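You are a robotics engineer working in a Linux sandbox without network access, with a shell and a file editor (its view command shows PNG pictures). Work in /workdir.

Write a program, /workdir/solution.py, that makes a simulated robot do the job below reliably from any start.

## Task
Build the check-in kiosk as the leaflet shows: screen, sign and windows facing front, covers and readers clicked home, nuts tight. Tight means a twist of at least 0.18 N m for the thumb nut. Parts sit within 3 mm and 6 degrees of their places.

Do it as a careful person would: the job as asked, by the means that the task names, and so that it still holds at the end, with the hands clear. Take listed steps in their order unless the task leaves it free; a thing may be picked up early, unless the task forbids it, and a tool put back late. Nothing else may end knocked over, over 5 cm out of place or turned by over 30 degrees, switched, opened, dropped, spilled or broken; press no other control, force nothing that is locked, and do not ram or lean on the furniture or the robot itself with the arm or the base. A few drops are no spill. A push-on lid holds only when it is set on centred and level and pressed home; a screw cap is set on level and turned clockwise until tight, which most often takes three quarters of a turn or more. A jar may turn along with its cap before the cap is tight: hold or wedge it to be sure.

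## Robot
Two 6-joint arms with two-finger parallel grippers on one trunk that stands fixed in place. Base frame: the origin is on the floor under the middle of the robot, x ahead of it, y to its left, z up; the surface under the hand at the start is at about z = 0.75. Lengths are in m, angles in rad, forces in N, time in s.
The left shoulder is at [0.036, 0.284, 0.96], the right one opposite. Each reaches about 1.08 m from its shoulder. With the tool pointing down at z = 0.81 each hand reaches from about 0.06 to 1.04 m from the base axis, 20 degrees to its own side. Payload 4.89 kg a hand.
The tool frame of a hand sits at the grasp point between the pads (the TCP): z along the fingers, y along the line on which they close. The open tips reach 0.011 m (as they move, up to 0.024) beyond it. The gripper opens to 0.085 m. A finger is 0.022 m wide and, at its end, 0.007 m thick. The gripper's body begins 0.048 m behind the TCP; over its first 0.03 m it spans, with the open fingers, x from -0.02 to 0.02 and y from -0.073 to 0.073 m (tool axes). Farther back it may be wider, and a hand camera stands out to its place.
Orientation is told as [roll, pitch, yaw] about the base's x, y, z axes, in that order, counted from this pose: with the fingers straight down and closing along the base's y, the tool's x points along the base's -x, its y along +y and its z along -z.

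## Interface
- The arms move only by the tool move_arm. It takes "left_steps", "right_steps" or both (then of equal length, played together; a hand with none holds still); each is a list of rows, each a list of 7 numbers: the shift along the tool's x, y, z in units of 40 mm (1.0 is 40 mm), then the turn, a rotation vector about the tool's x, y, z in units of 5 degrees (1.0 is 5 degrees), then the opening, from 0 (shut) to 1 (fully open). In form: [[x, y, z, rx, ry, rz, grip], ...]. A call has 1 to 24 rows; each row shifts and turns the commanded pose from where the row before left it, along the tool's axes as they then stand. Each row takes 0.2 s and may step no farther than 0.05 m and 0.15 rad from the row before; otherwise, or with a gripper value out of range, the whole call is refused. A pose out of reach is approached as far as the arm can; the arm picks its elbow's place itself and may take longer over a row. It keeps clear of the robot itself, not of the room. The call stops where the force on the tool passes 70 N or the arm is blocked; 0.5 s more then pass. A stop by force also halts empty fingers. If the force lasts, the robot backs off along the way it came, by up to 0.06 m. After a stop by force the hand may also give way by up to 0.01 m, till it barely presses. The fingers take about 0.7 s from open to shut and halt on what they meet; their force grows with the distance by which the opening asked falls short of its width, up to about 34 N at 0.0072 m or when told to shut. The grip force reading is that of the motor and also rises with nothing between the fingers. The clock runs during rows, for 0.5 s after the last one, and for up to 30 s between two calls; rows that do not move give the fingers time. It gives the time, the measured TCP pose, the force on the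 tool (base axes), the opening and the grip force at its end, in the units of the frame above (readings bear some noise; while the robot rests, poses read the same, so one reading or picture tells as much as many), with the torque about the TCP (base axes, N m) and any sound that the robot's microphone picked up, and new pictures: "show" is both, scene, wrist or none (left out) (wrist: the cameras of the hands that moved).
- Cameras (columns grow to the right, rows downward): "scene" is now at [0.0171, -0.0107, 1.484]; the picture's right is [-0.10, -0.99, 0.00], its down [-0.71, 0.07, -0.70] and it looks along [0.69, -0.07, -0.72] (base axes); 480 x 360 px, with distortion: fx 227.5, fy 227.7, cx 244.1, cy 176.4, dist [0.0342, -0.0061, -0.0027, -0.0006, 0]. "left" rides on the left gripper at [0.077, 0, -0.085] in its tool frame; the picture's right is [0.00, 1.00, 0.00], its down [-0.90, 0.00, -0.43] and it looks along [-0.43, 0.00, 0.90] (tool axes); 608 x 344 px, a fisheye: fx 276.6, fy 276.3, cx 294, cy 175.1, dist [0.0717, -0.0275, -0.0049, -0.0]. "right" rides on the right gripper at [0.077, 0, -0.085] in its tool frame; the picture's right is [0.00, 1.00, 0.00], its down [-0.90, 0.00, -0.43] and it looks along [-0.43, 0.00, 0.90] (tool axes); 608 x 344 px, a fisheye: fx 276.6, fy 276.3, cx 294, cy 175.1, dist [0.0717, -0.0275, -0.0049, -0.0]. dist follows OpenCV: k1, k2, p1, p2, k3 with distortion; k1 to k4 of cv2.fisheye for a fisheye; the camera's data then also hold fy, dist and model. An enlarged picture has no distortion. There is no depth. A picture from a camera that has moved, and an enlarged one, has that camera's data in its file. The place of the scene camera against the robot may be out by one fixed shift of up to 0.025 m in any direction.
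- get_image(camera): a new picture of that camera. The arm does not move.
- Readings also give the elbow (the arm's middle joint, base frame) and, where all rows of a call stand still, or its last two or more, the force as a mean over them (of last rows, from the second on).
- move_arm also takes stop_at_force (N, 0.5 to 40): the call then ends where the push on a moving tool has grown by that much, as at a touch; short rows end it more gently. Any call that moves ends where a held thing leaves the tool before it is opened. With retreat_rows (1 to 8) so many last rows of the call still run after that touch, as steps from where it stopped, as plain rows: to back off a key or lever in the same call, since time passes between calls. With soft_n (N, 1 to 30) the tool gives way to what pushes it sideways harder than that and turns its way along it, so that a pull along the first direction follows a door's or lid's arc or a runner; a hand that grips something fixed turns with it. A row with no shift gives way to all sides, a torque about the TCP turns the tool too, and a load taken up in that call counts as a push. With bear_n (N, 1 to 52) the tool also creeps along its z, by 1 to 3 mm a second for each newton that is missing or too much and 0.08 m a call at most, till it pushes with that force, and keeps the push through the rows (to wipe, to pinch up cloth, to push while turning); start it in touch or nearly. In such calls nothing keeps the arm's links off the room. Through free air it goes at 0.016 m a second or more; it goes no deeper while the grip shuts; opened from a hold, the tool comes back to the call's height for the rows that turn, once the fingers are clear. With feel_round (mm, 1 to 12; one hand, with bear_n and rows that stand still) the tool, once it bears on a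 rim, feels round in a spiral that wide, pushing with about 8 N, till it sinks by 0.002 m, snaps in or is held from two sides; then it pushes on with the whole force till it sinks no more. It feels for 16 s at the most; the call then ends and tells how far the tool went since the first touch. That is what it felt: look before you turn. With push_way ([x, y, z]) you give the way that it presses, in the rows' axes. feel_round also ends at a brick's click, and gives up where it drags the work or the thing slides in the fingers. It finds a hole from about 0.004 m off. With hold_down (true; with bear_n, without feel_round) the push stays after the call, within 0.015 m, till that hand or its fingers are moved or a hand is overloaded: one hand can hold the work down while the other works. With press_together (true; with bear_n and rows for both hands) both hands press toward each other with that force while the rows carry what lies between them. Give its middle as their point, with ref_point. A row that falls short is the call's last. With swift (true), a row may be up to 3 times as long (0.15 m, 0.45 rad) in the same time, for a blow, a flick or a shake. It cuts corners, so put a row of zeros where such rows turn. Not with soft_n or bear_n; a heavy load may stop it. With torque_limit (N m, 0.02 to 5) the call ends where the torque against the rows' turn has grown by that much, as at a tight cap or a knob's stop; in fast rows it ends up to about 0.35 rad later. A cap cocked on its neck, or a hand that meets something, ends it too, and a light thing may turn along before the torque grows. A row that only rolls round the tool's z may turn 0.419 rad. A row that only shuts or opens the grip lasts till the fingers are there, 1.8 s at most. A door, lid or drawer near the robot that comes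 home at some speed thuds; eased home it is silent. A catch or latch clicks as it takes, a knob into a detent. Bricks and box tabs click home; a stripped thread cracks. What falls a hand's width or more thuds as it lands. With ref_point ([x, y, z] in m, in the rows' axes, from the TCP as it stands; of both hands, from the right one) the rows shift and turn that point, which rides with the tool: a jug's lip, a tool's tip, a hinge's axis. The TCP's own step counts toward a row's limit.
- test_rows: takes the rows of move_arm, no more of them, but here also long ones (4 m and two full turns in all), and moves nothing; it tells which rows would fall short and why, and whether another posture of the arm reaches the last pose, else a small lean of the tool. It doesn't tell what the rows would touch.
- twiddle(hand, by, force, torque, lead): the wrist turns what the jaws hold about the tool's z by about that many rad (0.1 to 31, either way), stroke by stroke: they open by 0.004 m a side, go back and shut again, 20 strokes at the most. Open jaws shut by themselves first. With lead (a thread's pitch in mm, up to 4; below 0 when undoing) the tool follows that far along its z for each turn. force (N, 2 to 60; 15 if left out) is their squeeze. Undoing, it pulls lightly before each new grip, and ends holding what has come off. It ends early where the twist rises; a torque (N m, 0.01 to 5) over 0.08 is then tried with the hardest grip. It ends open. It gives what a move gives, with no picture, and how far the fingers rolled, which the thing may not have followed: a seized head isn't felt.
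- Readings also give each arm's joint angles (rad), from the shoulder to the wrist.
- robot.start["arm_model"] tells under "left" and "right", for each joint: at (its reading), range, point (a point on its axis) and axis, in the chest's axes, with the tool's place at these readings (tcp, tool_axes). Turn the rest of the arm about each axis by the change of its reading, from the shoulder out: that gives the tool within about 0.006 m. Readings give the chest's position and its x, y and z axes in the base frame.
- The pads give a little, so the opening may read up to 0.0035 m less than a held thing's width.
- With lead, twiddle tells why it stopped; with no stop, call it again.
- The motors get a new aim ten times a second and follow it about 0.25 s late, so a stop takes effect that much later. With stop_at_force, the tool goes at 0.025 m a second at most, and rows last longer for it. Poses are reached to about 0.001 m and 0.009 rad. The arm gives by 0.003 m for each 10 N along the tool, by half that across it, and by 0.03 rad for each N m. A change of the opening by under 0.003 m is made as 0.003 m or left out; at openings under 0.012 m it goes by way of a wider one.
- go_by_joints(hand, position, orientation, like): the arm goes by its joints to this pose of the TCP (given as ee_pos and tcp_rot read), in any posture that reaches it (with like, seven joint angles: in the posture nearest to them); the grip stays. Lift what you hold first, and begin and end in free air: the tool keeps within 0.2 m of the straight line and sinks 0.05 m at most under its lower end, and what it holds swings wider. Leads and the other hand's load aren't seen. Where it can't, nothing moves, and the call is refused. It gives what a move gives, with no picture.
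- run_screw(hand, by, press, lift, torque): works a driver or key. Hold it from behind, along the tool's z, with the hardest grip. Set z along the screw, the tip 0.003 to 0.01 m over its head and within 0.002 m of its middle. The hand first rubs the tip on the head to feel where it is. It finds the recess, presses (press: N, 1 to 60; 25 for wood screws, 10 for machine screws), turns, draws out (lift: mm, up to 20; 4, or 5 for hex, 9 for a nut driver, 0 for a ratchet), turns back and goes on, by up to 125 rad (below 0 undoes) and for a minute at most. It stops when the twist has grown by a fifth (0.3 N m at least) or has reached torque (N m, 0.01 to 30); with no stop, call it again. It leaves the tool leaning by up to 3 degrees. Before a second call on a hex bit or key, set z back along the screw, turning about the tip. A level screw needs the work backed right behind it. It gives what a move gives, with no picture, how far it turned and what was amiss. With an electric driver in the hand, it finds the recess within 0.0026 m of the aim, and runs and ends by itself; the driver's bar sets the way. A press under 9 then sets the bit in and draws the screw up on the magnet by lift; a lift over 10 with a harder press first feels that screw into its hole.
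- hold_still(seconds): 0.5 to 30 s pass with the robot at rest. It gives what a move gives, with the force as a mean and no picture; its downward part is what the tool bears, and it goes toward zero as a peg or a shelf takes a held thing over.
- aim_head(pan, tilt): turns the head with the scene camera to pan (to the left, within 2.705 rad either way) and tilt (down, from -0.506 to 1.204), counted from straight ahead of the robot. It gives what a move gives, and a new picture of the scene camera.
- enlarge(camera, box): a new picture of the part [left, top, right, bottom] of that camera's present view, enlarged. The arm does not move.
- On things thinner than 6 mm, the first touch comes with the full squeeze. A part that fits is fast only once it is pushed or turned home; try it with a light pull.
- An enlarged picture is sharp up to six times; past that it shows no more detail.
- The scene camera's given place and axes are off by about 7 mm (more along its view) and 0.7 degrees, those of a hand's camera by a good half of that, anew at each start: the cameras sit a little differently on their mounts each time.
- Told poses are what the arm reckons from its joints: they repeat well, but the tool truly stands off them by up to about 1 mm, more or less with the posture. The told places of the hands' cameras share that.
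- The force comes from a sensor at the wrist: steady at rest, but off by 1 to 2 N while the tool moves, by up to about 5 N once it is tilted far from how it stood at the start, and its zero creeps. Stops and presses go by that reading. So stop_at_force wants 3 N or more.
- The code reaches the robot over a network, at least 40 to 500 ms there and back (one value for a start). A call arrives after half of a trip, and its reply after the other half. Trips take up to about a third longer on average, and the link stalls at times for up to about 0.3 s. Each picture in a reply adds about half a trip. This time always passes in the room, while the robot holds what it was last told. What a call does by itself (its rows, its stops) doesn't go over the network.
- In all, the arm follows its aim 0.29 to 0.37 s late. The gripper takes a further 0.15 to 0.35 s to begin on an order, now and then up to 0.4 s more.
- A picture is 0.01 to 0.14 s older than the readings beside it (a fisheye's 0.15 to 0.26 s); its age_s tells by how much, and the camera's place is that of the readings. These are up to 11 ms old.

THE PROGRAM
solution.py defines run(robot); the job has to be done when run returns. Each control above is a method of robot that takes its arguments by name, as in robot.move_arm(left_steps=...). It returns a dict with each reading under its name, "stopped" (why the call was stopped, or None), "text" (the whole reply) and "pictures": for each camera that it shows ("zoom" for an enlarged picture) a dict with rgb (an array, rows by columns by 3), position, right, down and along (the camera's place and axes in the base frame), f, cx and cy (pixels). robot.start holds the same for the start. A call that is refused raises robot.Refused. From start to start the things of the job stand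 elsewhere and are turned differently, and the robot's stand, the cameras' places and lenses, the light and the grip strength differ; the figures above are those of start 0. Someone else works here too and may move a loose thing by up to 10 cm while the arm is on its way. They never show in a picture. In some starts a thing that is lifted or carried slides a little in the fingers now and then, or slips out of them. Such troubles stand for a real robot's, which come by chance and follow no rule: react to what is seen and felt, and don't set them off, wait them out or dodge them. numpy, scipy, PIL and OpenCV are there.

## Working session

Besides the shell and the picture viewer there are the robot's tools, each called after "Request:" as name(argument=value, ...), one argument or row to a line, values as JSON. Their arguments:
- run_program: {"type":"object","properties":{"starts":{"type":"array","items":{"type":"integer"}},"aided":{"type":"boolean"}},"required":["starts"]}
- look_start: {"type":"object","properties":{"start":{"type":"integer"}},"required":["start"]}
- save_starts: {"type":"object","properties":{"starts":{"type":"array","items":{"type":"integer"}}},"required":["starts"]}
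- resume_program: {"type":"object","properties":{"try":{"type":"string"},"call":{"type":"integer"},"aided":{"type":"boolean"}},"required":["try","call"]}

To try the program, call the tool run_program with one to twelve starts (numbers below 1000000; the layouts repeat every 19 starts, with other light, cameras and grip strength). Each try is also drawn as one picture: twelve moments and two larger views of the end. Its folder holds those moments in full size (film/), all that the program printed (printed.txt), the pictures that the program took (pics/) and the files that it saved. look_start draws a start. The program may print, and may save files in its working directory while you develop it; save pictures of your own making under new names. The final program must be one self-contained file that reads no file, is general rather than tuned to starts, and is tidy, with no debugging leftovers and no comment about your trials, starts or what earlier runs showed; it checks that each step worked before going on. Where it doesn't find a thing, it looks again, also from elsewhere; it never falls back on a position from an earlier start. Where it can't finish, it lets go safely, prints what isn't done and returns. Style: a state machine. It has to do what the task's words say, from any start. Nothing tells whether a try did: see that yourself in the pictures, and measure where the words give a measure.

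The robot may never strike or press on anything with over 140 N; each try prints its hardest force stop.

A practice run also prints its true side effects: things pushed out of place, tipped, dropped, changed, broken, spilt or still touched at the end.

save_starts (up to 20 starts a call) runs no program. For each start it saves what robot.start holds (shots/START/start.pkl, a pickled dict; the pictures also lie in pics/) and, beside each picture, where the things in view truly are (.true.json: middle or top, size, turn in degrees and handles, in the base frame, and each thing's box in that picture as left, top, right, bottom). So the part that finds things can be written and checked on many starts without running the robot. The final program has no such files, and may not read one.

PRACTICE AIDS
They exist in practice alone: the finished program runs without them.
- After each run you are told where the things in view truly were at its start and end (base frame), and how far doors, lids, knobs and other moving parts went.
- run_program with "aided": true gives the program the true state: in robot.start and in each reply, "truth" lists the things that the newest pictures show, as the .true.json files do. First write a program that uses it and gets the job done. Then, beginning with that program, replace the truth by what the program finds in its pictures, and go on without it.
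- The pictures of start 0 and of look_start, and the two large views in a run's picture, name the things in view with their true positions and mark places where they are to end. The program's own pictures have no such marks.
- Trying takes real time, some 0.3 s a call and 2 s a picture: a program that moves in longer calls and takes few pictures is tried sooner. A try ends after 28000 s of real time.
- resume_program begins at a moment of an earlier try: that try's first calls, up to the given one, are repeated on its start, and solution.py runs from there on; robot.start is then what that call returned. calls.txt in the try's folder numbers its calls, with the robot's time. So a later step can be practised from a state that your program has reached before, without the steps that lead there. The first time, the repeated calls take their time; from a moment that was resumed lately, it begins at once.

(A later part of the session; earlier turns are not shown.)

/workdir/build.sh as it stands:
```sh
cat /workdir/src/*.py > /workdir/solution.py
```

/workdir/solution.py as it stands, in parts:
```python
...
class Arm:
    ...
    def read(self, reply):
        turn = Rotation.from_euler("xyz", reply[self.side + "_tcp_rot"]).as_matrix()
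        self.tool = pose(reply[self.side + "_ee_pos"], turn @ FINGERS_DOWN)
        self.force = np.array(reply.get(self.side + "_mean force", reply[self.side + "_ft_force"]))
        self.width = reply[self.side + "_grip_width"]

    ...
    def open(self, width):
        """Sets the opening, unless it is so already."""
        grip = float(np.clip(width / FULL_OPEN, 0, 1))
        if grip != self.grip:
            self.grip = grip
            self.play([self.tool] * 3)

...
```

```bash
cd /workdir; cat src/a_geom.py src/b_models.py
```

```text
"""Builds the check-in kiosk from its leaflet.

The parts are found and followed by fitting their edge models to enlarged hand-camera
pictures. A planner picks a grasp that is free at both ends of each move, and lays a part
down in between where it has to be turned over. A state machine takes each part through
look, grasp, carry, fit and check.
"""
import collections
import enum
import functools
import itertools

import cv2
import numpy as np
from scipy.spatial.transform import Rotation

# ---------------------------------------------------------------- geometry

X, Y, Z = np.eye(3)
MM = 1e-3
TABLE = 0.75
BOARD = 0.009
FINGERS_DOWN = np.diag([-1.0, 1.0, -1.0])
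inv = np.linalg.inv
norm = np.linalg.norm


def rot(vector):
    return Rotation.from_rotvec(vector).as_matrix()


def rotvec(matrix):
    return Rotation.from_matrix(matrix).as_rotvec()


def unit(v):
    v = np.asarray(v, float)
    return v / np.maximum(norm(v, axis=-1, keepdims=True), 1e-12)


def pose(place=(0, 0, 0), axes=np.eye(3)):
    T = np.eye(4)
    T[:3, :3], T[:3, 3] = axes, place
    return T


def turned(axis, degrees):
    return pose(axes=rot(axis * np.radians(degrees)))


def shifted(T, by):
    return pose(T[:3, 3] + by, T[:3, :3])


def apply(T, points):
    return np.asarray(points, float) @ T[:3, :3].T + T[:3, 3]


def heading(T):
    return np.arctan2(T[1, 0], T[0, 0])


def angle(a, b):
    return np.arctan2(norm(np.cross(a, b)), a @ b)


def swing(a, b):
    """Rotation vector of the shortest turn from direction a to direction b."""
    return unit(np.cross(a, b)) * angle(a, b)


def gap(A, B):
    """Distance and angle between two poses."""
    return norm(A[:3, 3] - B[:3, 3]), norm(rotvec(A[:3, :3].T @ B[:3, :3]))


class Boxes:
    """A set of oriented boxes."""

    def __init__(self, mid=(), half=(), axes=None):
        self.mid = np.reshape(mid, (-1, 3)).astype(float)
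        self.half = np.reshape(half, (-1, 3)).astype(float)
        self.axes = np.tile(np.eye(3), (len(self.mid), 1, 1)) if axes is None else axes

    def __len__(self):
        return len(self.mid)

    def __getitem__(self, which):
        return Boxes(self.mid[which], self.half[which], self.axes[which].reshape(-1, 3, 3))

    def __add__(self, other):
        return Boxes(np.r_[self.mid, other.mid], np.r_[self.half, other.half],
                     np.r_[self.axes, other.axes])

    def at(self, T):
        return Boxes(apply(T, self.mid), self.half, T[:3, :3] @ self.axes)

    def grown(self, by):
        return Boxes(self.mid, self.half + by, self.axes)

    def corners(self):
        signs = np.array(list(itertools.product((-1, 1), repeat=3)))
        reach = np.einsum("bij,bcj->bci", self.axes, self.half[:, None] * signs)
        return (self.mid[:, None] + reach).reshape(-1, 3)

    def above(self, height):
        """Those that reach higher than this."""
        return self[self.corners()[:, 2].reshape(-1, 8).max(1) > height]

    def depth(self, points):
        """How far each point lies inside each box (below zero: outside)."""
        local = np.einsum("bji,pbj->pbi", self.axes, points[:, None] - self.mid)
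        return (self.half - np.abs(local)).min(2)

    def hide(self, points, eye):
        """For each point and box, whether the box lies between the point and the eye."""
        start = np.einsum("bji,bj->bi", self.axes, eye - self.mid)
        ray = ((points - eye) @ self.axes).transpose(1, 0, 2)
        ray[np.abs(ray) < 1e-9] = 1e-9
        half = self.half - 0.4 * MM
        a, b = (-half - start) / ray, (half - start) / ray
        enter, leave = np.minimum(a, b).max(2), np.maximum(a, b).min(2)
        return (enter < leave) & (enter < 1) & (leave > 0)

    def clearance(self, other, far=0.03):
        """Smallest gap to the other boxes by separating axes (below zero: they overlap)."""
        apart = other.mid[None] - self.mid[:, None]
        span, other_span = (np.einsum("bij,bj->bi", np.abs(s.axes), s.half) for s in (self, other))
        i, j = np.nonzero((np.abs(apart) - span[:, None] - other_span).max(2) < far)
        if not len(i):
            return far
        A, B = self.axes[i].transpose(0, 2, 1), other.axes[j].transpose(0, 2, 1)
        ways = np.concatenate([A, B, np.cross(A[:, :, None], B[:, None]).reshape(-1, 9, 3)], 1)
        length = norm(ways, axis=2)
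        gaps = (np.abs(ways @ apart[i, j][..., None])
                - np.abs(ways @ self.axes[i]) @ self.half[i][..., None]
                - np.abs(ways @ other.axes[j]) @ other.half[j][..., None])[..., 0]
        gaps = np.where(length > 0.01, gaps / np.maximum(length, 0.01), -1.0)
        return min(far, gaps.max(1).min())


class Shape:
    """A thing's solids and the edges that a camera sees of it, written in millimetres.

    Each edge sample holds the centre of its rounding, its direction, the normals of the two
    faces that meet there, the rounding's radius and the solid that it belongs to.
    """

    def __init__(self, spacing=4.0):
        self.spacing = spacing
        self.solids = Boxes()
        self.samples = np.zeros((0, 14))

    def _add(self, centre, along, first, second, radius):
        centre = np.atleast_2d(centre)
        columns = [np.broadcast_to(v, centre.shape) for v in (centre * MM, along, first, second)]
        extra = np.ones((len(centre), 1)) * np.c_[radius * MM, 0 * radius + len(self.solids) - 1]
        self.samples = np.r_[self.samples, np.hstack(columns + [extra])]

    def _spread(self, length):
        count = max(2, round(length / self.spacing))
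        return ((np.arange(count) + 0.5) / count - 0.5)[:, None] * (length - min(2, length / 3))

    def _solid(self, wide, deep, z, at):
        half = np.array([wide, deep, z[1] - z[0]]) / 2
        mid = np.array([*at, (z[0] + z[1]) / 2])
        self.solids += Boxes(mid * MM, half * MM)
        return mid, half

    def block(self, wide, deep, z, at=(0, 0), bevel=0.6):
        mid, half = self._solid(wide, deep, z, at)
        for k, a, b in itertools.product(range(3), (-1, 1), (-1, 1)):
            first, second = a * np.eye(3)[k - 1], b * np.eye(3)[k - 2]
            centre = mid + (first + second) * (half - bevel)
            along = np.eye(3)[k]
            self._add(centre + self._spread(2 * half[k]) * along, along, first, second, bevel)
        return self

    def rod(self, across, z, at=(0, 0), bevel=0.0, taper=0.0):
        mid, half = self._solid(across, across, z, at)
        heights = self._spread(2 * half[2])
        radii = across / 2 - 0.3 * np.maximum(taper - half[2] - heights[:, 0], 0)
        for way, radius in ((Z, across / 2), (-Z, across / 2 - 0.3 * taper)):
            self._add(mid + heights * Z, way, 0 * Z, 0 * Z, radii)
            out = self._spokes(2 * radius)
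            centre = mid + way * (half[2] - bevel) + out * (radius - bevel)
            self._add(centre, np.cross(Z, out), way, out, bevel)
        return self

    def _spokes(self, across):
        count = max(12, round(np.pi * across / self.spacing))
        turn = np.arange(count) * 2 * np.pi / count
        return np.c_[np.cos(turn), np.sin(turn), 0 * turn]

    def square(self, wide, deep, at, facing=Z):
        """A window, or the rim of a hole, on the last solid."""
        across = np.cross(facing, X)
        for way, other, length, width in ((X, across, wide, deep), (across, X, deep, wide)):
            for side in (-0.5, 0.5):
                centre = at + side * width * other + self._spread(length) * way
                self._add(centre, way, facing, facing, 0)
        return self

    def circle(self, across, at, facing=Z):
        out = self._spokes(across)
        self._add(at + out * across / 2, np.cross(Z, out), facing, facing, 0)
        return self

    def join(self, other, T):
        """Takes in another shape at that pose."""
        samples = other.samples[::max(round(self.spacing / other.spacing), 1)].copy()
        samples[:, :12] = (samples[:, :12].reshape(-1, 3) @ T[:3, :3].T).reshape(-1, 12)
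        samples[:, :3] += T[:3, 3]
        samples[:, 13] += len(self.solids)
        self.samples = np.r_[self.samples, samples]
        self.solids += other.solids.at(T)
        return self

    def done(self):
        """Drops the edges that are buried in, or flush with, another solid."""
        centre, _, first, second, radius, owner = self._columns()
        others = np.arange(len(self.solids)) != owner[:, None]
        corner = centre + (first + second) * radius[:, None]
        covered = [((self.solids.depth(corner + (a * first + b * second) * 0.1 * MM) > 0)
                    & others).any(1) for a, b in ((1, 1), (1, -1), (-1, 1))]
        free = (covered[0] == (covered[1] | covered[2])) & ~(covered[1] & covered[2])
        self.samples = self.samples[free]
        corners = self.solids.corners()
        self.low, self.high = corners.min(0), corners.max(0)
        self.mid, self.size = (self.low + self.high) / 2, self.high - self.low
        return self

    def travel(self, A, B):
        """How far its corners move, at the most, from one pose to another."""
        corners = self.solids.corners()
        return norm(apply(A, corners) - apply(B, corners), axis=1).max()

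    def _columns(self):
        s = self.samples
        return s[:, 0:3], s[:, 3:6], s[:, 6:9], s[:, 9:12], s[:, 12], s[:, 13].astype(int)

    def outline(self, eye):
        """Points and directions of the edges seen from the eye, all in the thing's own frame."""
        centre, along, first, second, radius, owner = self._columns()
        view = unit(eye - centre)
        a, b = (first * view).sum(1), (second * view).sum(1)
        bulge = first + second
        side = unit(np.cross(along, view))
        side[(side * bulge).sum(1) < 0] *= -1
        points = centre + radius[:, None] * np.where(((a > 0) & (b > 0))[:, None], unit(bulge), side)
        seen = ((np.maximum(a, b) > 0.2) | ~bulge.any(1)) & (np.abs((along * view).sum(1)) < 0.96)
        index = np.flatnonzero(seen)
        if len(self.solids) > 1:
            probe = points[index] + bulge[index] * radius[index, None] * 0.4
            hidden = self.solids.hide(probe, eye)
            hidden[np.arange(len(index)), owner[index]] = False
            index = index[~hidden.any(1)]
        return points[index], along[index], index


# ---------------------------------------------------------------- the things of the job

BOX_TURNS = sorted(np.round(Rotation.create_group("O").as_matrix()), key=lambda R: -np.trace(R) - 9 * R[2, 2])
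HALF_TURN = [rot(Z * k * np.pi) for k in range(2)]
QUARTER_TURNS = [rot(Z * k * np.pi / 2) for k in range(4)]
ROUND = [rot(Z * k * np.pi / 6) for k in range(12)]


def either_way_up(turns):
    return turns + [turn @ rot(X * np.pi) for turn in turns]


class Kind:
    """One sort of thing (lengths in mm).

    colour: its top's tint against the base plate, and how far that may be off.
    same: the turns that change nothing about it.
    face: the print, window or hole (middle, normal, width, height) that tells which way it faces.
    grips: where the pads may close on it, as (height, axis, width).
    makeshift, aside: other grips, and offsets along its length, that do for carrying but not for fitting.
    """

    def __init__(self, name, shape, colour, same=(np.eye(3),), face=None, grips=(), makeshift=(), aside=()):
        self.name, self.shape, self.face = name, shape.done(), face
        self.grips = [(0, *grip, False) for grip in grips] + [(0, *grip, True) for grip in makeshift]
        self.grips += [(way * x, *grip, True) for way in (1, -1) for x in aside for grip in grips]
        self.colour = np.array(colour, np.float32)
        self.round = len(same) >= len(ROUND)
        self.same = np.array([pose(shape.mid - R @ shape.mid, R) for R in same])
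        self.body = shape.solids[[shape.solids.half.prod(1).argmax()]]
        core = shape.solids[(2 * shape.solids.half[:, 0] > 0.7 * shape.size[0])].corners()
        mid, size = (core.min(0) + core.max(0)) / 2, np.ptp(core, axis=0)
        self.alike = []
        for R in BOX_TURNS:
            known = any(np.allclose(A[:3, :3] @ S, R) for A in self.alike for S in same)
            if np.allclose(np.abs(R) @ size, size, atol=2.5 * MM) and not known:
                self.alike.append(pose(mid - R @ mid, R))

    def likeness(self, tints):
        return np.exp(-(((tints - self.colour[0]) / self.colour[1]) ** 2).sum(-1) / 8)

    def holds(self, points):
        """Which of these points of its own frame lie inside of it."""
        radius = self.shape.size[0] / 2 if self.round else np.inf
        return (self.shape.solids.depth(points).max(1) > 0) & (norm(points[:, :2], axis=1) < radius)

    def buried(self, T, others):
        """The share of its body that at this pose would lie well inside of other things."""
        points = self.body.mid + self.body.half * np.mgrid[-0.8:0.8:5j, -0.8:0.8:5j, -0.8:0.8:5j].reshape(3, -1).T
        return (others.depth(apply(T, points)).max(1) > 1.5 * MM).mean()

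    def resting(self, R, height=TABLE):
        """Its pose at this orientation, with its middle over the origin and its foot at that height."""
        middle = R @ self.shape.mid
        foot = (self.shape.solids.corners() @ R[2]).min()
        return pose((-middle[0], -middle[1], height - foot), R)

    def rests(self):
        """The orientations in which it stands or lies on a level top, upright first."""
        found = []
        for R in BOX_TURNS:
            on_end = abs(R[2, 0]) > 0.5 and self.shape.size[0] > 0.1 - MM
            known = any(np.allclose(R[2] @ S[:3, :3], A[2]) for A in found for S in self.same)
            if not on_end and not known:
                found.append(R)
        return found

    def steady(self, R):
        """Whether it stays put when it is set down this way."""
        corners = apply(self.resting(R, 0), self.shape.solids.corners())
        foot = corners[corners[:, 2] < 0.5 * MM]
        rolls = self in (ROLL, STYLUS) and abs(R[2, 2]) < 0.5
        return not rolls and np.ptp(foot[:, :2], axis=0).min() > 0.15 * corners[:, 2].max()

    def layings(self):
        """The orientations in which to set it down: those in which it stays put, or else on its side."""
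        return [R for R in self.rests() if self.steady(R)] or [R for R in self.rests() if abs(R[2, 2]) < 0.5]

    def stances(self, any_side):
        """The poses to look for at first: on the table, on a board, or propped on a board's edge."""
        small = self.shape.size.max() < 0.07
        leans = [rot(rot(Z * k * np.pi / 3) @ X * lean) for k in range(6 * small) for lean in (0.25, 0.5)]
        poses = []
        for R in self.rests()[:None if any_side else 1]:
            poses += [self.resting(R, TABLE + height) for height in (0, BOARD / 2, BOARD, 0.014)]
            poses += [self.resting(lean @ R) for lean in leans]
        return poses

    def falls(self):
        """The poses to look for after a fall, a list for each side: on top of things or leaning on them."""
        groups = {}
        for R in self.rests():
            size = np.abs(R) @ self.shape.size
            poses = [self.resting(R, TABLE + height) for height in np.arange(0, 0.055, 0.0045)]
            for axis, length in ((Y, max(size[0], size[2])), (X, max(size[1], size[2]))):
                step = min(0.012 / length, 0.27)
                for lean in np.arange(step, min(0.09 / length, 0.8), step):
                    poses += [self.resting(rot(axis * lean * way) @ R, TABLE + height)
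                              for way in (1, -1) for height in (0.002, 0.012)]
            groups.setdefault(np.abs(R[2]).argmax() if len(self.shape.solids) == 1 else tuple(R[2]), poses)
        return list(groups.values())


def base_shape():
    shape = Shape(5).block(260, 200, (0, 14), bevel=1.5).block(199.6, 37.8, (14, 26), (0, 68.2), 0.8)
    for x, wide in ((-70, 51.1), (0, 63.1), (70, 51.1)):
        shape.square(wide, 29.1, (x, 68.2, 25))
    for x in (-92, 92):
        shape.block(32.2, 30.3, (14, 42), (x, 0), 0.8).square(24.3, 22.3, (x, 0, 41))
    shape.block(43.7, 43.7, (14, 18.7), (-94, -66)).rod(10, (18.7, 45), (-94, -66), 0.8)
    shape.block(28.4, 21.4, (14, 25), (-22, -66), 1).square(12.4, 5.3, (-22, -66, 24))
    shape.block(23.4, 23.4, (14, 25), (42, -66), 1).square(9.3, 9.3, (42, -66, 24))
    return shape.block(30.8, 30.8, (14, 24), (100, -66), 0.8).square(22.8, 22.8, (100, -66, 23))


def post_shape():
    shape = Shape(3).block(24, 22, (0, 28)).block(10.2, 10.8, (28, 150), bevel=0.1)
    for y in (-8.1, 8.1):
        shape.block(23.6, 5.4, (28, 150), (0, y), 0.2)
    return shape.rod(6, (150, 172), bevel=0.8)


def rail_shape():
    shape = Shape(3).block(216, 24, (0, 12), bevel=0.1).circle(7.9, (-92, 0, 12)).circle(7.9, (92, 0, 12))
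    return shape.block(108, 14.4, (12, 21), bevel=1).square(100.5, 6.4, (0, 0, 20))


def ring_shape(across, hole, high):
    return Shape(2).rod(across, (0, high)).circle(hole, (0, 0, high)).circle(hole, (0, 0, 0), -Z)


def nut_shape():
    return Shape(2).rod(14, (0, 4)).circle(6.5, (0, 0, 0), -Z).rod(27.5, (4, 15)).circle(6.5, (0, 0, 15))


def reader_shape(peg, body, window):
    shape = Shape(2).block(*peg[:2], (0, peg[2]), bevel=0.1)
    shape.block(*body[:2], (peg[2], peg[2] + body[2]), bevel=2)
    return shape.square(*window[:2], (0, -body[1] / 2, window[2]), -Y)


def printer_cover_shape():
    return Shape(2).block(51, 51, (0, 40)).square(34, 6, (0, -25.5, 17.8), -Y).square(45, 45, (0, 0, 1), -Z)


def board_shape(*racks):
    shape = Shape(8).block(238, 298, (0, 9), bevel=1)
    for at, wide, deep, high in racks:
        shape.block(wide, deep, (9, 9 + high), at, 1.5)
    return shape


def leaflet_shape():
    shape = Shape(10).block(420, 4, (0, 302))
    for z in (51, 139):
        shape.square(402, 88, (0, -2, z), -Y)
    return shape


GREY = ((0.03, -0.03, 0.3), (0.07, 0.1, 9.0))
WHITE = ((0.03, -0.05, 0.42), (0.06, 0.08, 0.3))
BLACK = ((0.03, -0.02, -0.42), (0.07, 0.08, 0.3))
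WOOD = ((0.17, -0.27, 0.03), (0.1, 0.15, 0.4))
TEAL = ((-0.52, -0.03, -0.1), (0.2, 0.1, 0.4))
GREEN = ((-0.53, -0.44, -0.22), (0.2, 0.15, 0.4))
RED = ((0.7, -0.07, -0.18), (0.25, 0.12, 0.4))
ORANGE = ((0.55, -0.48, 0.03), (0.18, 0.2, 0.4))
BLUE = ((-0.23, 0.46, -0.15), (0.15, 0.2, 0.4))

BASE = Kind("base", base_shape(), ((0, 0, 0), (0.2, 0.25, 1)))
LEAFLET = Kind("leaflet", leaflet_shape(), GREY)
PACK = Kind("power pack", Shape(2).block(62, 28, (0, 30)), GREEN, either_way_up(HALF_TURN),
            grips=((15, Y, 28), (15, Z, 30)), makeshift=((15, X, 62),))
BLOCK = Kind("ballast block", Shape(2).block(50, 28, (0, 30)), GREY, either_way_up(HALF_TURN),
             grips=((15, Y, 28), (15, Z, 30)), makeshift=((15, X, 50),))
COVER = Kind("ballast cover", Shape(3).block(207, 45, (0, 36)).square(201, 39, (0, 0, 1), -Z), WHITE, HALF_TURN,
             grips=((18, Y, 45), (18, Z, 36)), aside=(65,))
POST = Kind("post", post_shape(), GREY, HALF_TURN, grips=((124, Y, 21.6), (75, Y, 21.6), (75, X, 23.6)),
            makeshift=((12, Y, 22), (12, X, 24), (45, Y, 21.6), (45, X, 23.6), (124, X, 23.6)))
SILL = Kind("sill", Shape(3).block(146, 20, (0, 16), bevel=1).block(172, 9, (0, 16), bevel=1), BLACK,
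            either_way_up(HALF_TURN), grips=((8, Y, 20), (8, Z, 16)), aside=(50,))
TABLET = Kind("tablet", Shape(3).block(172, 9, (0, 105), bevel=1), BLACK,
              face=((0, -4.5, 38.5), -Y, 82, 25), grips=((82, Y, 9), (23, Y, 9)), aside=(55,))
RAIL = Kind("rail", rail_shape(), WHITE, HALF_TURN, grips=((6, Y, 24), (10.5, Z, 21), (6, Z, 12)), aside=(40, 72))
SIGN = Kind("sign", Shape(3).block(100, 6, (0, 46)), TEAL,
            face=((0, -3, 35.5), -Y, 74, 11), grips=((31, Y, 6), (23, Z, 46)), aside=(32,))
NUT = Kind("thumb nut", nut_shape(), BLACK, ROUND,
           grips=((9.5, Y, 27.4), (7.5, Z, 15)), makeshift=((8, Y, 27.4), (11, Y, 27.4)))
HOLDER = Kind("stylus holder", Shape(2).block(22, 22, (0, 40)).square(11, 11, (0, 0, 38)), WHITE,
              QUARTER_TURNS, face=((0, 0, 38.5), Z, 11, 11), grips=((24, Y, 22),), makeshift=((20, Z, 40),))
ROLL = Kind("label roll", ring_shape(37.6, 12, 28), WHITE, either_way_up(ROUND),
            grips=((14, Y, 37.4), (14, Z, 28)))
STYLUS = Kind("stylus", Shape(2).rod(9, (0, 95), bevel=1, taper=9.5), RED, ROUND,
              grips=((72, Y, 9), (54, Y, 9), (28, Y, 9)))
ORANGE_READER = Kind("orange reader", reader_shape((8.6, 8.6, 10.5), (30, 28, 42), (20, 18, 32.6)), ORANGE,
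                     face=((0, -14, 32.6), -Y, 20, 18), grips=((31.5, X, 30), (31.5, Y, 28)))
BLUE_READER = Kind("blue reader", reader_shape((12, 5, 10.5), (44, 24, 36), (34, 17, 31.2)), BLUE,
                   face=((0, -12, 31.2), -Y, 34, 17), grips=((28, X, 44), (28, Y, 24)))
PRINTER_COVER = Kind("printer cover", printer_cover_shape(), TEAL,
                     face=((0, -25.5, 17.8), -Y, 34, 6), grips=((22, X, 51), (22, Y, 51)),
                     makeshift=((20, Z, 40),))

# Each parts board, a part that comes in one of its racks, and where that rack is.
BOARDS = (
    (Kind("frame board", board_shape(((0, 60), 114, 18, 12), ((0, 125), 188, 22, 16),
                                     ((-96, 60), 38, 36, 20), ((96, 60), 38, 36, 20)), WOOD), SIGN, (0, 60, 0)),
    (Kind("small parts board", board_shape(((-82, 35), 31, 23, 13), ((-74, 113), 22, 22, 30),
                                           ((76, 112), 27, 27, 13)), WOOD), BLUE_READER, (-82, 35, 0)),
)
LOOSE_KINDS = (POST, TABLET, SIGN, COVER, RAIL, SILL, PRINTER_COVER, BLUE_READER, STYLUS, PACK,
               ORANGE_READER, ROLL, NUT, HOLDER, BLOCK)


class Place:
    """Where a part belongs on the base (mm), how deep it goes in, and how hard it is pushed home (N).

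    A part that spans both posts goes in end by end: ends says how far out those are, and how
    far each may keep back from its post as it goes in.
    """

    def __init__(self, kind, at, depth, push, clicks=False, ends=None):
        self.kind, self.pose, self.depth = kind, pose(np.multiply(at, MM)), depth * MM
        self.push, self.clicks, self.ends = push, clicks, ends


LEAFLET_STEPS = (
    Place(PACK, (0, 68.2, 14), 12, 8),
    Place(BLOCK, (-70, 68.2, 14), 12, 8),
    Place(BLOCK, (70, 68.2, 14), 12, 8),
    Place(COVER, (0, 68.2, 14), 30, 34, clicks=True),
    Place(POST, (-92, 0, 14), 28, 20),
    Place(POST, (92, 0, 14), 28, 20),
    Place(SILL, (0, 0, 42), 122, 8, ends=(86, 1.4)),
    Place(TABLET, (0, 0, 58), 106, 8, ends=(86, 1.4)),
    Place(RAIL, (0, 0, 164), 22, 10, ends=(92, 0)),
    Place(NUT, (-92, 0, 176), 10, 4),
    Place(NUT, (92, 0, 176), 10, 4),
    Place(SIGN, (0, 0, 176), 9, 10),
    Place(HOLDER, (100, -66, 14), 10, 10),
    Place(ROLL, (-94, -66, 18.7), 26, 5),
    Place(ORANGE_READER, (42, -66, 14.5), 10.5, 34, clicks=True),
    Place(BLUE_READER, (-22, -66, 14.5), 10.5, 34, clicks=True),
    Place(PRINTER_COVER, (-94, -66, 14), 33, 34, clicks=True),
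    Place(STYLUS, (100, -66, 17), 37, 4),
)
```

```bash
cd /workdir; ./build.sh; python -m py_compile solution.py; awk 'length>120{print FILENAME": "FNR}' solution.py; grep -n "open(\|print(\|pickle\|truth\|import " solution.py | grep -v "arm.open\|taker.open\|giver.open"; python - <<'E'
import ast,re,collections
s=open('/workdir/solution.py').read();t=ast.parse(s)
words=collections.Counter(re.findall(r'\w+',s))
states={w.lower() for w in re.findall(r'(\w+) = enum.auto',s)}
for n in ast.walk(t):
    if isinstance(n,(ast.FunctionDef,ast.ClassDef)) and words[n.name]<2 and n.name not in states and not n.name.startswith('__'): print('unused def',n.name)
    if isinstance(n,ast.Name) and isinstance(n.ctx,ast.Store) and words[n.id]<2: print('unused name',n.id,n.lineno)
    if isinstance(n,ast.FunctionDef):
        loads={m.id for m in ast.walk(n) if isinstance(m,ast.Name) and isinstance(m.ctx,ast.Load)}
        for m in ast.walk(n):
            if isinstance(m,ast.Name) and isinstance(m.ctx,ast.Store) and m.id not in loads and m.id!='_': print('local unused',n.name,m.id)
        for a in n.args.args:
            if a.arg not in loads and a.arg!='self': print('arg unused',n.name,a.arg)
E
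cat src/c_vision.py; rm -rf runs/04[0-9]_* runs/05[0-3]_*; df -h . | tail -1; cp solution.py dev/final_v1.py; md5sum solution.py
```

```text
8:import collections
9:import enum
10:import functools
11:import itertools
13:import cv2
14:import numpy as np
15:from scipy.spatial.transform import Rotation
1132:    def open(self, width):
1830:            print("Refused:", reason)
2409:        print("Not done:", ", ".join(place.kind.name for place in LEAFLET_STEPS if place not in self.bench.fitted))


# ---------------------------------------------------------------- edge fitting

CAMERA = pose([0.077, 0, -0.085], np.array([[0, -0.9018, -0.4322], [1, 0, 0], [0, -0.4322, 0.9018]]))
FAINT = 0.04
PRINTED = 0.17
LOG_STEP, TINT_STEP = np.float32(1e-4), np.float32(0.02)


def sample(image, u, v):
    return cv2.remap(image, u.astype(np.float32), v.astype(np.float32), cv2.INTER_LINEAR,
                     borderMode=cv2.BORDER_REPLICATE)


def line_map(image, faint):
    """Each pixel's edge as a vector at twice its angle, at most 1 long."""
    gx, gy = (cv2.Sobel(image, -1, dx, 1 - dx, scale=0.25) for dx in (1, 0))
    xx, yy, xy = (cv2.transform(a * b, np.ones((1, 3))) for a, b in ((gx, gx), (gy, gy), (gx, gy)))
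    return cv2.merge([yy - xx, -2 * xy]) / (xx + yy + faint ** 2)[..., None]


class Camera:
    """A hand camera's place on the tool, and how the base plate's colour looks to it."""

    def __init__(self):
        self.mount = CAMERA.copy()
        self.plate = np.log([150.0, 150.0, 150.0])


class View:
    """An enlarged picture, with where it was taken from and what stood in front of it."""

    def __init__(self, picture, tool, camera, fingers):
        self.rgb = np.ascontiguousarray(picture["rgb"], np.uint8)
        self.f, self.centre = picture["f"], np.array([picture["cx"], picture["cy"]]) - 0.5
        self.tool, self.camera, self.fingers = tool, camera, fingers
        self.size = np.array(self.rgb.shape[1::-1])
        self._soft = {}
        self.clear = np.ones(self.rgb.shape[:2], np.uint8)
        for corners in fingers.corners().reshape(-1, 8, 3):
            pixels, depth = self.project(corners)
            if depth.min() > 0.01:
                cv2.fillConvexPoly(self.clear, cv2.convexHull(pixels.astype(np.int32)), 0)

    @property
    def pose(self):
        return self.tool @ self.camera.mount

    def soft(self, blur):
        """The picture's logarithm in whole steps, blurred by about so many pixels."""
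        level = int(np.clip(np.round(np.log2(max(blur, 0.1) / 0.8)), 0, 3))
        if level not in self._soft:
            image = np.log(self.rgb.astype(np.float32) + 30) / LOG_STEP
            self._soft[level] = cv2.GaussianBlur(image, (0, 0), 0.8 * 2 ** level).astype(np.uint16)
        return self._soft[level]

    def shrink(self):
        """Frees the memory that the blurred pictures take."""
        self._soft.clear()

    def project(self, points):
        T = self.pose
        local = (points - T[:3, 3]) @ T[:3, :3]
        depth = np.maximum(local[..., 2], 1e-3)
        return self.f * local[..., :2] / depth[..., None] + self.centre, depth

    def shows(self, points, others=None):
        pixels, _ = self.project(points)
        seen = ((pixels > 4) & (pixels < self.size - 5)).all(1)
        blockers = self.fingers if others is None else self.fingers + others
        if len(blockers) and seen.any():
            seen[seen] = ~blockers.hide(points[seen], self.pose[:3, 3]).any(1)
        return seen

    def colours(self, points):
        pixels, _ = self.project(points)
        return LOG_STEP * sample(self.soft(0.8), pixels[:, :1], pixels[:, 1:])[:, 0]

    def trace(self, points, along, reach):
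        """Looks across each model edge for the picture's edge.

        Gives the edge's normal in the picture, the found edge's place along that normal, and
        its strength from 0 to 1.
        """
        pixels, depth = self.project(points)
        way = unit(self.project(points + along * MM)[0] - pixels)
        normal = way[:, ::-1] * (1, -1)
        step = max(reach * self.f / np.median(depth) / 9, 0.6)
        ticks = np.arange(-11, 12)
        stretch = max(step, min(3.0, 0.6 * MM * self.f / np.median(depth)), 1.2)
        grid = (pixels[:, None, None] + normal[:, None, None] * (ticks * step)[:, None, None]
                + way[:, None, None] * (np.arange(-2, 3) * stretch)[:, None])
        grid = grid.reshape(len(points), -1, 2)
        patch = LOG_STEP * sample(self.soft(0.8 * step), grid[..., 0], grid[..., 1]).reshape(-1, len(ticks), 5, 3)
        slope = patch[:, 2:] - patch[:, :-2]
        mean = slope.mean(2)
        slant = norm(slope[:, :, 3:].mean(2) - slope[:, :, :2].mean(2), axis=2)
        rise = norm(mean, axis=2)
        peak = (rise[:, 1:-1] >= rise[:, :-2]) & (rise[:, 1:-1] > rise[:, 2:])
        clean = np.maximum(rise - 0.5 * slant, 0)[:, 1:-1] ** 2
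        strength = peak * clean / (clean + FAINT ** 2)
        nearness = np.exp(-0.5 * (ticks[2:-2] / 6.0) ** 2)
        best = (strength * (0.15 + rise[:, 1:-1]) ** 0.5 * nearness).argmax(1)
        rows = np.arange(len(points))
        a, b, c = (rise[rows, best + k] for k in range(3))
        offset = ticks[2:-2][best] + np.clip(0.5 * (a - c) / np.minimum(a - 2 * b + c, -1e-9), -1, 1)
        return normal, (normal * pixels).sum(1) + offset * step, strength[rows, best]

    def misses(self, points, normal, found):
        """How far, in metres, the found edges lie off the points, and which way that is."""
        pixels, depth = self.project(points)
        flat = (pixels - self.centre) / self.f
        way = np.c_[normal, -(normal * flat).sum(1)] @ self.pose[:3, :3].T
        return (found - (normal * pixels).sum(1)) * depth / self.f, way


def match(shape, T, view, reach, others=None):
    """The shape's edges at pose T paired with the edges of one view."""
    points, along, index = shape.outline(apply(inv(T), view.pose[:3, 3]))
    seen = view.shows(apply(T, points), others)
    if seen.sum() < 3:
        return None
    points, along = points[seen], along[seen]
    return (points, *view.trace(apply(T, points), along @ T[:3, :3].T, reach), index[seen])


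def matches(shape, T, views, reach, others=None):
    pairs = ((view, match(shape, T, view, reach, others)) for view in views)
    return [(view, *pair) for view, pair in pairs if pair is not None]


def support(shape, T, views, others):
    """How well the views bear out each visible piece of the shape's edges, and which piece that is."""
    hits, pieces = [np.zeros(0)], [np.zeros(0, int)]
    for view, points, normal, found, strength, index in matches(shape, T, views, 1.2 * MM, others):
        points = apply(T, points)
        slack = 0.4 * MM + 0.7 * view.project(points)[1] / view.f
        hits.append(strength * np.exp(-0.5 * (view.misses(points, normal, found)[0] / slack) ** 2))
        pieces.append(index)
    return np.concatenate(hits), np.concatenate(pieces)


def agreement(shape, T, views, others=None):
    """The share of the shape's visible edges that the views bear out, and how many are visible."""
    hits, _ = support(shape, T, views, others)
    return hits.sum() / (len(hits) + 5), len(hits)


def around(T, middle, axes, spans, steps):
    """Poses near T: shifted along two axes and turned about a third (mm and degrees)."""
    ticks = [np.arange(-(span // step), span // step + 1) * step for span, step in zip(spans, steps)]
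    shifts = (ticks[0][:, None, None] * axes[0] + ticks[1][:, None] * axes[1]).reshape(-1, 3) * MM
    poses = np.array([pose(middle) @ turned(axes[2], turn) @ pose(-middle) @ T for turn in ticks[2]])
    poses = np.repeat(poses[:, None], len(shifts), 1)
    poses[..., :3, 3] += shifts
    return poses.reshape(-1, 4, 4)


def hunt(shape, poses, views, blur, others=None):
    """The one of these poses whose edges the views, blurred by so many mm, bear out best."""
    T, votes = poses[len(poses) // 2], np.zeros(len(poses))
    for view in views:
        points, along, _ = shape.outline(apply(inv(T), view.pose[:3, 3]))
        seen = np.flatnonzero(view.shows(apply(T, points), others))
        if len(seen) < 3:
            continue
        seen = seen[::len(seen) // 150 + 1]
        ends = np.r_[points[seen], points[seen] + along[seen] * MM]
        sigma = max(blur * MM * view.f / np.median(view.project(apply(T, ends))[1]), 0.8)
        blurred = cv2.GaussianBlur(LOG_STEP * view.soft(0.8), (0, 0), sigma)
        edges = line_map(blurred, FAINT / sigma) * view.clear[..., None]
        for batch in np.array_split(np.arange(len(poses)), len(poses) // 2000 + 1):
            points = ends @ poses[batch, :3, :3].transpose(0, 2, 1) + poses[batch, None, :3, 3]
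            pixels, ahead = np.split(view.project(points)[0], 2, 1)
            u, v = np.moveaxis(unit(ahead - pixels), 2, 0)
            lines = sample(edges, pixels[..., 0], pixels[..., 1])
            votes[batch] += (lines[..., 0] * (u * u - v * v) + lines[..., 1] * 2 * u * v).sum(1)
    return poses[votes.argmax()]


def belief(spread, axes=np.eye(3)):
    """The weight of knowing a pose within so many mm along, and degrees about, the axes."""
    frame = np.kron(np.eye(2), axes)
    return frame @ np.diag(np.multiply(spread, [MM] * 3 + [np.pi / 180] * 3) ** -2.0) @ frame.T


FREE = belief((20, 20, 20, 20, 20, 20))
LEVEL = belief((20, 20, 20, 0.05, 0.05, 20))
ON_TOP = belief((20, 20, 0.05, 0.02, 0.02, 20))


def solve(shape, T, pairs, reach, first, weight, camera=None):
    """Moves T, and the camera on its mount if one is given, to close the gaps between paired edges."""
    for _ in range(3):
        middle = apply(T, shape.mid)
        drift = np.r_[middle - apply(first, shape.mid), rotvec(T[:3, :3] @ first[:3, :3].T)]
        H, g = np.eye(12) * 1e4, np.r_[-weight @ drift, np.zeros(6)]
        H[:6, :6] = weight
        for view, points, normal, found, strength, _ in pairs:
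            points, eye = apply(T, points), view.pose
            miss, way = view.misses(points, normal, found)
            J = np.c_[way, np.cross(points - middle, way), np.zeros((len(way), 6))]
            if camera is not None:
                J[:, 6:] = -np.c_[way @ eye[:3, :3], np.cross(points - eye[:3, 3], way) @ eye[:3, :3]]
            noise = 0.1 * MM + 0.3 * norm(middle - eye[:3, 3]) / view.f
            trust = strength / (1 + (miss / (0.3 * reach)) ** 2) ** 2 * shape.spacing / 15 / noise ** 2
            H += J.T @ (J * trust[:, None])
            g += J.T @ (trust * miss)
        step = np.linalg.solve(H, g)
        T = pose(middle + step[:3], rot(step[3:6])) @ pose(-middle) @ T
        if camera is not None:
            camera.mount = camera.mount @ pose(step[6:9], rot(step[9:]))
    return T


def fit(shape, T, views, reaches, others=None, weight=FREE, first=None, camera=None):
    """The pose near T that lays the shape's edges on those found within each reach (mm) in turn."""
    first = T if first is None else first
    for reach in np.multiply(reaches, MM):
        T = solve(shape, T, matches(shape, T, views, reach, others), reach, first, weight, camera)
    return T


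def calibrate(camera, views, T):
    """Finds how a camera truly sits on its hand from views of the base; gives the base's pose."""
    shape, pairs = BASE.shape, []
    for view in views:
        ray = unit(T[:3, 3] - view.pose[:3, 3])
        poses = [around(shifted(T, ray * far * MM), T[:3, 3], (X, Y, Z), (22, 22, 2), (2, 2, 1))
                 for far in (-16, -8, 0, 8, 16)]
        seen = hunt(shape, np.concatenate(poses), [view], 0.8)
        pairs += matches(shape, fit(shape, seen, [view], (3, 2, 2, 1.5)), [view], 1.5 * MM)
    for reach in (0.1, 0.02, 0.005):
        T = solve(shape, T, pairs, reach, T, LEVEL, camera)
    T = fit(shape, T, views, (2, 1.5, 1, 1), weight=LEVEL, camera=camera)
    plate = apply(T, np.mgrid[-60:61:10, -35:36:10, 14:15].reshape(3, -1).T * MM)
    camera.plate = np.median(np.concatenate([view.colours(plate) for view in views]), 0)
    return T


def tint(logs):
    """Red over green, blue over green, and brightness."""
    return np.stack([logs[..., 0] - logs[..., 1], logs[..., 2] - logs[..., 1], logs.mean(-1)], -1)


def top_tint(kind, T, views, others):
    """The colour of the side that is uppermost."""
    solid = kind.body.at(T)
    up = np.abs(solid.axes[0, 2]).argmax()
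    grid = np.insert(np.mgrid[-0.7:0.7:5j, -0.7:0.7:5j].reshape(2, -1).T, up, np.sign(solid.axes[0, 2, up]), 1)
    points = solid.mid + (grid * solid.half) @ solid.axes[0].T
    seen = [(view, points[view.shows(points, others)]) for view in views]
    colours = [view.colours(points) - view.camera.plate for view, points in seen if len(points)]
    return np.median(tint(np.concatenate(colours)), 0) if colours else kind.colour[0]


def sights(kind, T, views, least):
    """The views that meet the side with the print at least so squarely, each with how squarely it does."""
    middle, normal = apply(T, kind.body.mid[0]), T[:3, :3] @ kind.face[1]
    return [(view, square) for view in views if (square := unit(view.pose[:3, 3] - middle) @ normal) > least]


def print_contrast(kind, T, sighted, others):
    """How much the place where the print should be stands out from its surround; None if unseen."""
    middle, normal, wide, high = kind.face
    grid = np.mgrid[-0.5:0.5:11j, -0.5:0.5:11j].reshape(2, -1).T
    rim = grid[np.abs(grid).max(1) == 0.5]
    flat = np.r_[grid * (wide - 2, high - 2), rim * (wide + 4, high + 4)]
    points = apply(T, (middle + flat @ [X, np.cross(normal, X)]) * MM)
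    values, weights = [], []
    for view, square in sighted:
        if view.shows(points, others).mean() > 0.9:
            inside, outside = np.split(view.colours(points), [len(grid)])
            values.append(norm(inside.mean(0) - np.median(outside, 0)))
            weights.append(square ** 2)
    return np.average(values, weights=weights) if values else None


# ---------------------------------------------------------------- searching the table

class Relief:
    """The edges and colours that several views agree on, level by level above the table.

    What the known solids take up or hide is left out.
    """

    CELL, STEP, WAYS, MARGIN = 2 * MM, 3 * MM, 12, 0.25

    def __init__(self, views, low, high, known=Boxes()):
        self.views, self.low, self.known = views, np.array(low), known.corners().reshape(-1, 8, 3)
        self.cells = np.ceil((np.array(high) - low) / self.CELL).astype(int)
        self.pad = round(self.MARGIN / self.CELL)
        self.levels = {}

    def level(self, k):
        """The edges and the tints at one level."""
        if k not in self.levels:
            total = np.zeros((*self.cells[::-1], 6), np.float32)
            for view in self.views:
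                self._lay(view, TABLE + k * self.STEP, total)
            lines = [np.round(127 * total[..., i] / (total[..., 5] + 0.3)).astype(np.int8) for i in (0, 1)]
            tints = tint(total[..., 2:5] / (total[..., 5:] + 0.001))
            self.levels[k] = lines, np.round(tints / TINT_STEP).astype(np.int8)
        return self.levels[k]

    def edges(self, k, way):
        """How strong, from 0 to 7, the edges are that run one way at one level, padded and in one row."""
        (a, b), turn = self.level(k)[0], way * 2 * np.pi / self.WAYS
        strength = cv2.addWeighted(a, np.cos(turn) / 16, b, np.sin(turn) / 16, 0)
        return np.pad(np.clip(strength, 0, 7).view(np.uint8), self.pad).ravel()

    def _lay(self, view, height, total):
        """Adds a view's edges and colours, laid flat at that height, to the totals."""
        eye, fine = view.pose, self.CELL / 2
        corners = np.array([(0, 0), (1, 0), (0, 1), (1, 1)]) * view.size
        rays = np.c_[(corners - view.centre) / view.f, np.ones(4)] @ eye[:3, :3].T
        ground = eye[:2, 3] + rays[:, :2] * (eye[2, 3] - height) / np.maximum(-rays[:, 2:], 0.2)
        first = np.clip((ground.min(0) - self.low) // self.CELL, 0, self.cells).astype(int)
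        last = np.clip((ground.max(0) - self.low) // self.CELL, 0, self.cells).astype(int)
        if (last - first).min() < 2 or eye[2, 3] < height + 0.08:
            return
        origin = np.r_[self.low + first * self.CELL - fine / 2, height]
        lens = np.array([[view.f, 0, view.centre[0]], [0, view.f, view.centre[1]], [0, 0, 1]])
        plane = lens @ eye[:3, :3].T @ np.c_[X * fine, Y * fine, origin - eye[:3, 3]]
        size, flags = tuple(last - first), cv2.INTER_LINEAR | cv2.WARP_INVERSE_MAP
        flat = LOG_STEP * cv2.warpPerspective(view.soft(0.8), plane, tuple(2 * (last - first)), flags=flags,
                                              borderMode=cv2.BORDER_REPLICATE)
        lines = line_map(flat, 1.5 * FAINT)
        lines, flat = (cv2.resize(v, size, interpolation=cv2.INTER_AREA) for v in (lines, flat))
        clear = cv2.warpPerspective(view.clear, plane @ np.diag([2, 2, 1]), size, flags=flags)
        above = self.known[self.known[..., 2].max(1) > height - self.STEP] - eye[:3, 3]
        drop = eye[2, 3] - height
        shadows = eye[:2, 3] + above[..., :2] * drop / np.clip(-above[..., 2:], 0.03, drop)
        for corners in np.round((shadows - self.low) / self.CELL - first).astype(np.int32):
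            hull = cv2.convexHull(corners)
            cv2.polylines(cv2.fillConvexPoly(clear, hull, 0), [hull], True, 0, 2)
        layer = np.dstack([lines, flat - view.camera.plate.astype(np.float32), np.ones_like(clear)])
        total[first[1]:last[1], first[0]:last[0]] += layer * clear[..., None]

    def search(self, kind, poses, count, yaws=None):
        """The likeliest places, each with its votes from 0 to 1, for a thing that rests so, turned any way."""
        shape, wide = kind.shape, self.cells[0] + 2 * self.pad
        length, edges = self.cells[1] * wide, functools.lru_cache(50)(self.edges)
        best = np.zeros(self.cells[::-1], np.float32)
        which = np.zeros((*self.cells[::-1], 2), np.int16)
        for n, T in enumerate(poses):
            points, along, _ = shape.outline(apply(inv(T), 3 * Z))
            points, along = apply(T, points), along @ T[:3, :3].T
            chosen = np.flatnonzero(np.abs(along[:, 2]) < 0.6)
            chosen = chosen[np.linspace(0, len(chosen) - 1, 36).round().astype(int)]
            points, along = points[chosen], along[chosen]
            levels = np.round((points[:, 2] - TABLE) / self.STEP).astype(int)
            spins = sum(np.allclose(S[:3, :3] @ T[2, :3], T[2, :3]) for S in kind.same)
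            step = np.degrees(3 * MM / norm(points[:, :2], axis=1).max())
            top, top_yaw = np.zeros(length, np.uint8), np.zeros(length, np.int16)
            for yaw in yaws or range(0, 360 // spins, max(round(step), 1)):
                cells = np.round(apply(turned(Z, yaw), points)[:, :2] / self.CELL).astype(int)
                starts = (cells[:, 1] + self.pad) * wide + cells[:, 0]
                ways = (np.arctan2(along[:, 1], along[:, 0]) + np.radians(yaw)) / np.pi * self.WAYS
                votes = np.zeros(length, np.uint8)
                for k, way, start in zip(levels, ways.round().astype(int) % self.WAYS, starts):
                    votes += edges(k, way)[start:start + length]
                np.putmask(top_yaw, votes > top, yaw)
                np.maximum(top, votes, out=top)
            top, top_yaw = (v.reshape(-1, wide)[:, self.pad:-self.pad] for v in (top, top_yaw))
            patch = int(np.clip(0.7 * np.ptp(points[:, :2], axis=0).min() / self.CELL, 2, 12))
            tints = TINT_STEP * self.level(np.sort(levels)[18])[1]
            score = top * (0.4 + 0.6 * cv2.blur(kind.likeness(tints), (patch, patch))) / (7 * len(chosen))
            better = score > best
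            best[better], which[better, 0], which[better, 1] = score[better], n, top_yaw[better]
        found = []
        for _ in range(count):
            row, column = np.unravel_index(best.argmax(), best.shape)
            n, yaw = which[row, column]
            place = self.low + np.array([column, row]) * self.CELL
            found.append((best[row, column], shifted(turned(Z, yaw) @ poses[n], np.r_[place, 0])))
            cv2.circle(best, (int(column), int(row)), 7, 0, -1)
        return found


def likelihood(kind, T, views, others):
    """How well edges and colour bear out a thing at this pose, from 0 to 1.

    Any long edge passes for the side of a long thing, so its ends have to show as well.
    """
    hits, pieces = support(kind.shape, T, views, others)
    ends = hits[np.abs(kind.shape.samples[pieces, 3 + kind.shape.size.argmax()]) < 0.7]
    share = hits.sum() / (len(hits) + 5)
    share = min(share, 0.4 * share + ends.sum() / (len(ends) + 1))
    return share * (0.4 + 0.6 * kind.likeness(top_tint(kind, T, views, others)))


def facing(kind, T, views, others):
    """The likeliest of the poses that look like T, and whether the print was plainly seen."""
    options = []
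    for turn in kind.alike:
        guess = fit(kind.shape, T @ turn, views, (2, 1.5, 1.2), others)
        contrast = kind.face and print_contrast(kind, guess, sights(kind, T @ turn, views, 0.3), others)
        printed = 0 if contrast is None else np.interp(contrast - PRINTED, (-0.1, 0.15, 1), (-0.2, 0.3, 0.6))
        options.append((*agreement(kind.shape, guess, views, others), printed, guess))
    edges = np.mean([option[1] for option in options]) + 1

    def merit(option):
        share, count, printed, guess = option
        sunk = np.interp(-kind.shape.solids.at(guess).clearance(others), (2 * MM, 4 * MM), (0, 0.1))
        return (share - 0.35) * count / edges + printed + 0.015 * guess[2, 2] - sunk

    _, _, printed, T = max(options, key=merit)
    return T, printed > 0.15


def examine(kind, T, views, others):
    """Fits a thing near T whichever way it faces; gives how well it is borne out, and its pose."""
    shape = kind.shape
    views = [view for view in views if view.shows(apply(T, shape.mid[None]))[0] or shape.size.max() > 0.1]
    T = facing(kind, fit(shape, T, views, (5, 4, 3, 2, 1.5), others), views, others)[0]
    return likelihood(kind, T, views, others), T


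def levelled(shape, T):
    """The pose turned about the shape's middle until the nearest side is level."""
    up = np.abs(T[2, :3]).argmax()
    axes = rot(swing(T[:3, up] * np.sign(T[2, up]), Z)) @ T[:3, :3]
    return pose(apply(T, shape.mid) - axes @ shape.mid, axes)


def settle(kind, T, views, others):
    """Fits a thing closely: level if that is borne out about as well as any tilt."""
    shape = kind.shape
    middle, flat = apply(T, shape.mid), levelled(shape, T)
    level = [shifted(kind.resting(flat[:3, :3], TABLE + height), middle * (1, 1, 0)) for height in (0, BOARD)] + [flat]
    fits = []
    for reaches in ((2, 1.5, 1, 1), (5, 3, 2, 1.5, 1)):
        for guess in level:
            if abs(apply(guess, shape.mid)[2] - middle[2]) < 7 * MM:
                fits.append((0.05, fit(shape, guess, views, reaches, others, LEVEL)))
        fits.append((0, fit(shape, T, views, reaches, others)))
    return max(fits, key=lambda entry: entry[0] + agreement(shape, entry[1], views, others)[0])[1]


def locate(kind, T, views, others):
    """The pose of a thing that was at T or near it: it may have shifted, turned, tipped or come to lean since."""
    shape, best = kind.shape, settle(kind, T, views, others)
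    score = likelihood(kind, best, views, others) + 0.1

    def keep(found):
        return max((score, best), (likelihood(kind, found, views, others), found), key=lambda entry: entry[0])

    def best_round(guess, axes, spans, turn):
        poses = around(guess, apply(guess, shape.mid), axes, spans, (2.5, 2.5, turn))
        return settle(kind, examine(kind, hunt(shape, poses, views, 1.2, others), views, others)[1], views, others)

    spans = np.where(shape.size > 0.08, 35, 17.5)
    for order in ([0, 1, 2], [1, 2, 0], [2, 0, 1]):
        if score < 0.85:
            turn = min(np.degrees(5 * MM / norm(shape.size[order[:2]])), 5.5)
            score, best = keep(best_round(best, best[:3, :3].T[order], (*spans[order[:2]], 8 * turn), turn))
    foot, spot = max(shape.solids.at(T).corners()[:, 2].min(), TABLE), apply(T, shape.mid) * (1, 1, 0)
    tipped = [shifted(kind.resting(R, foot), spot) for R in kind.rests()] * bool(shape.size.max() < 0.07)
    for guess in [best] + tipped:
        if score < 0.72:
            score, best = keep(best_round(guess, (X, Y, Z), (22.5, 22.5, 180), 4))
    levers = norm(shape.size * (1 - np.eye(3)), axis=1) / 2
    for shift, turn in np.random.default_rng(0).normal(0, 3.5 * MM, (60, 2, 3)) if 0.25 < score < 0.72 else ():
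        guess = best @ pose(shape.mid + shift, rot(turn / levers)) @ pose(-shape.mid)
        score, best = keep(fit(shape, guess, views, (4, 3, 2, 1.5, 1), others))
    return best


def slide(shape, T, tool, views, others):
    """The pose of a part that was at T between the pads, and may have slid or swung there since."""
    axes = tool[:3, :3]
    x, y, z = axes.T
    turn = min(np.degrees(3 * MM / norm(shape.size)), 2.5)
    poses = around(T, apply(tool, 0.01 * Z), (x, z, y), (12, 18, 11 * turn), (1.2, 1.2, turn))
    firm, loose = belief((0.5, 0.7, 0.5, 0.3, 0.5, 0.4), axes), belief((5, 0.7, 5, 0.3, 8, 0.4), axes)
    guesses = (T, firm), (T, loose), (hunt(shape, poses, views, 0.5, others), loose)
    fits = [fit(shape, guess, views, (2, 1.5, 1, 1), others, weight) for guess, weight in guesses]
    doubt = 0.08 if len(views) > 1 else 0.15
    return max(fits, key=lambda found: agreement(shape, found, views, others)[0]
               - doubt * min(shape.travel(T, found) / 0.006, 1))
/dev/vda        252G   39G   43G  48% /
f77ef06f8a6f0f1c1cad4827cdaf202b  solution.py
```

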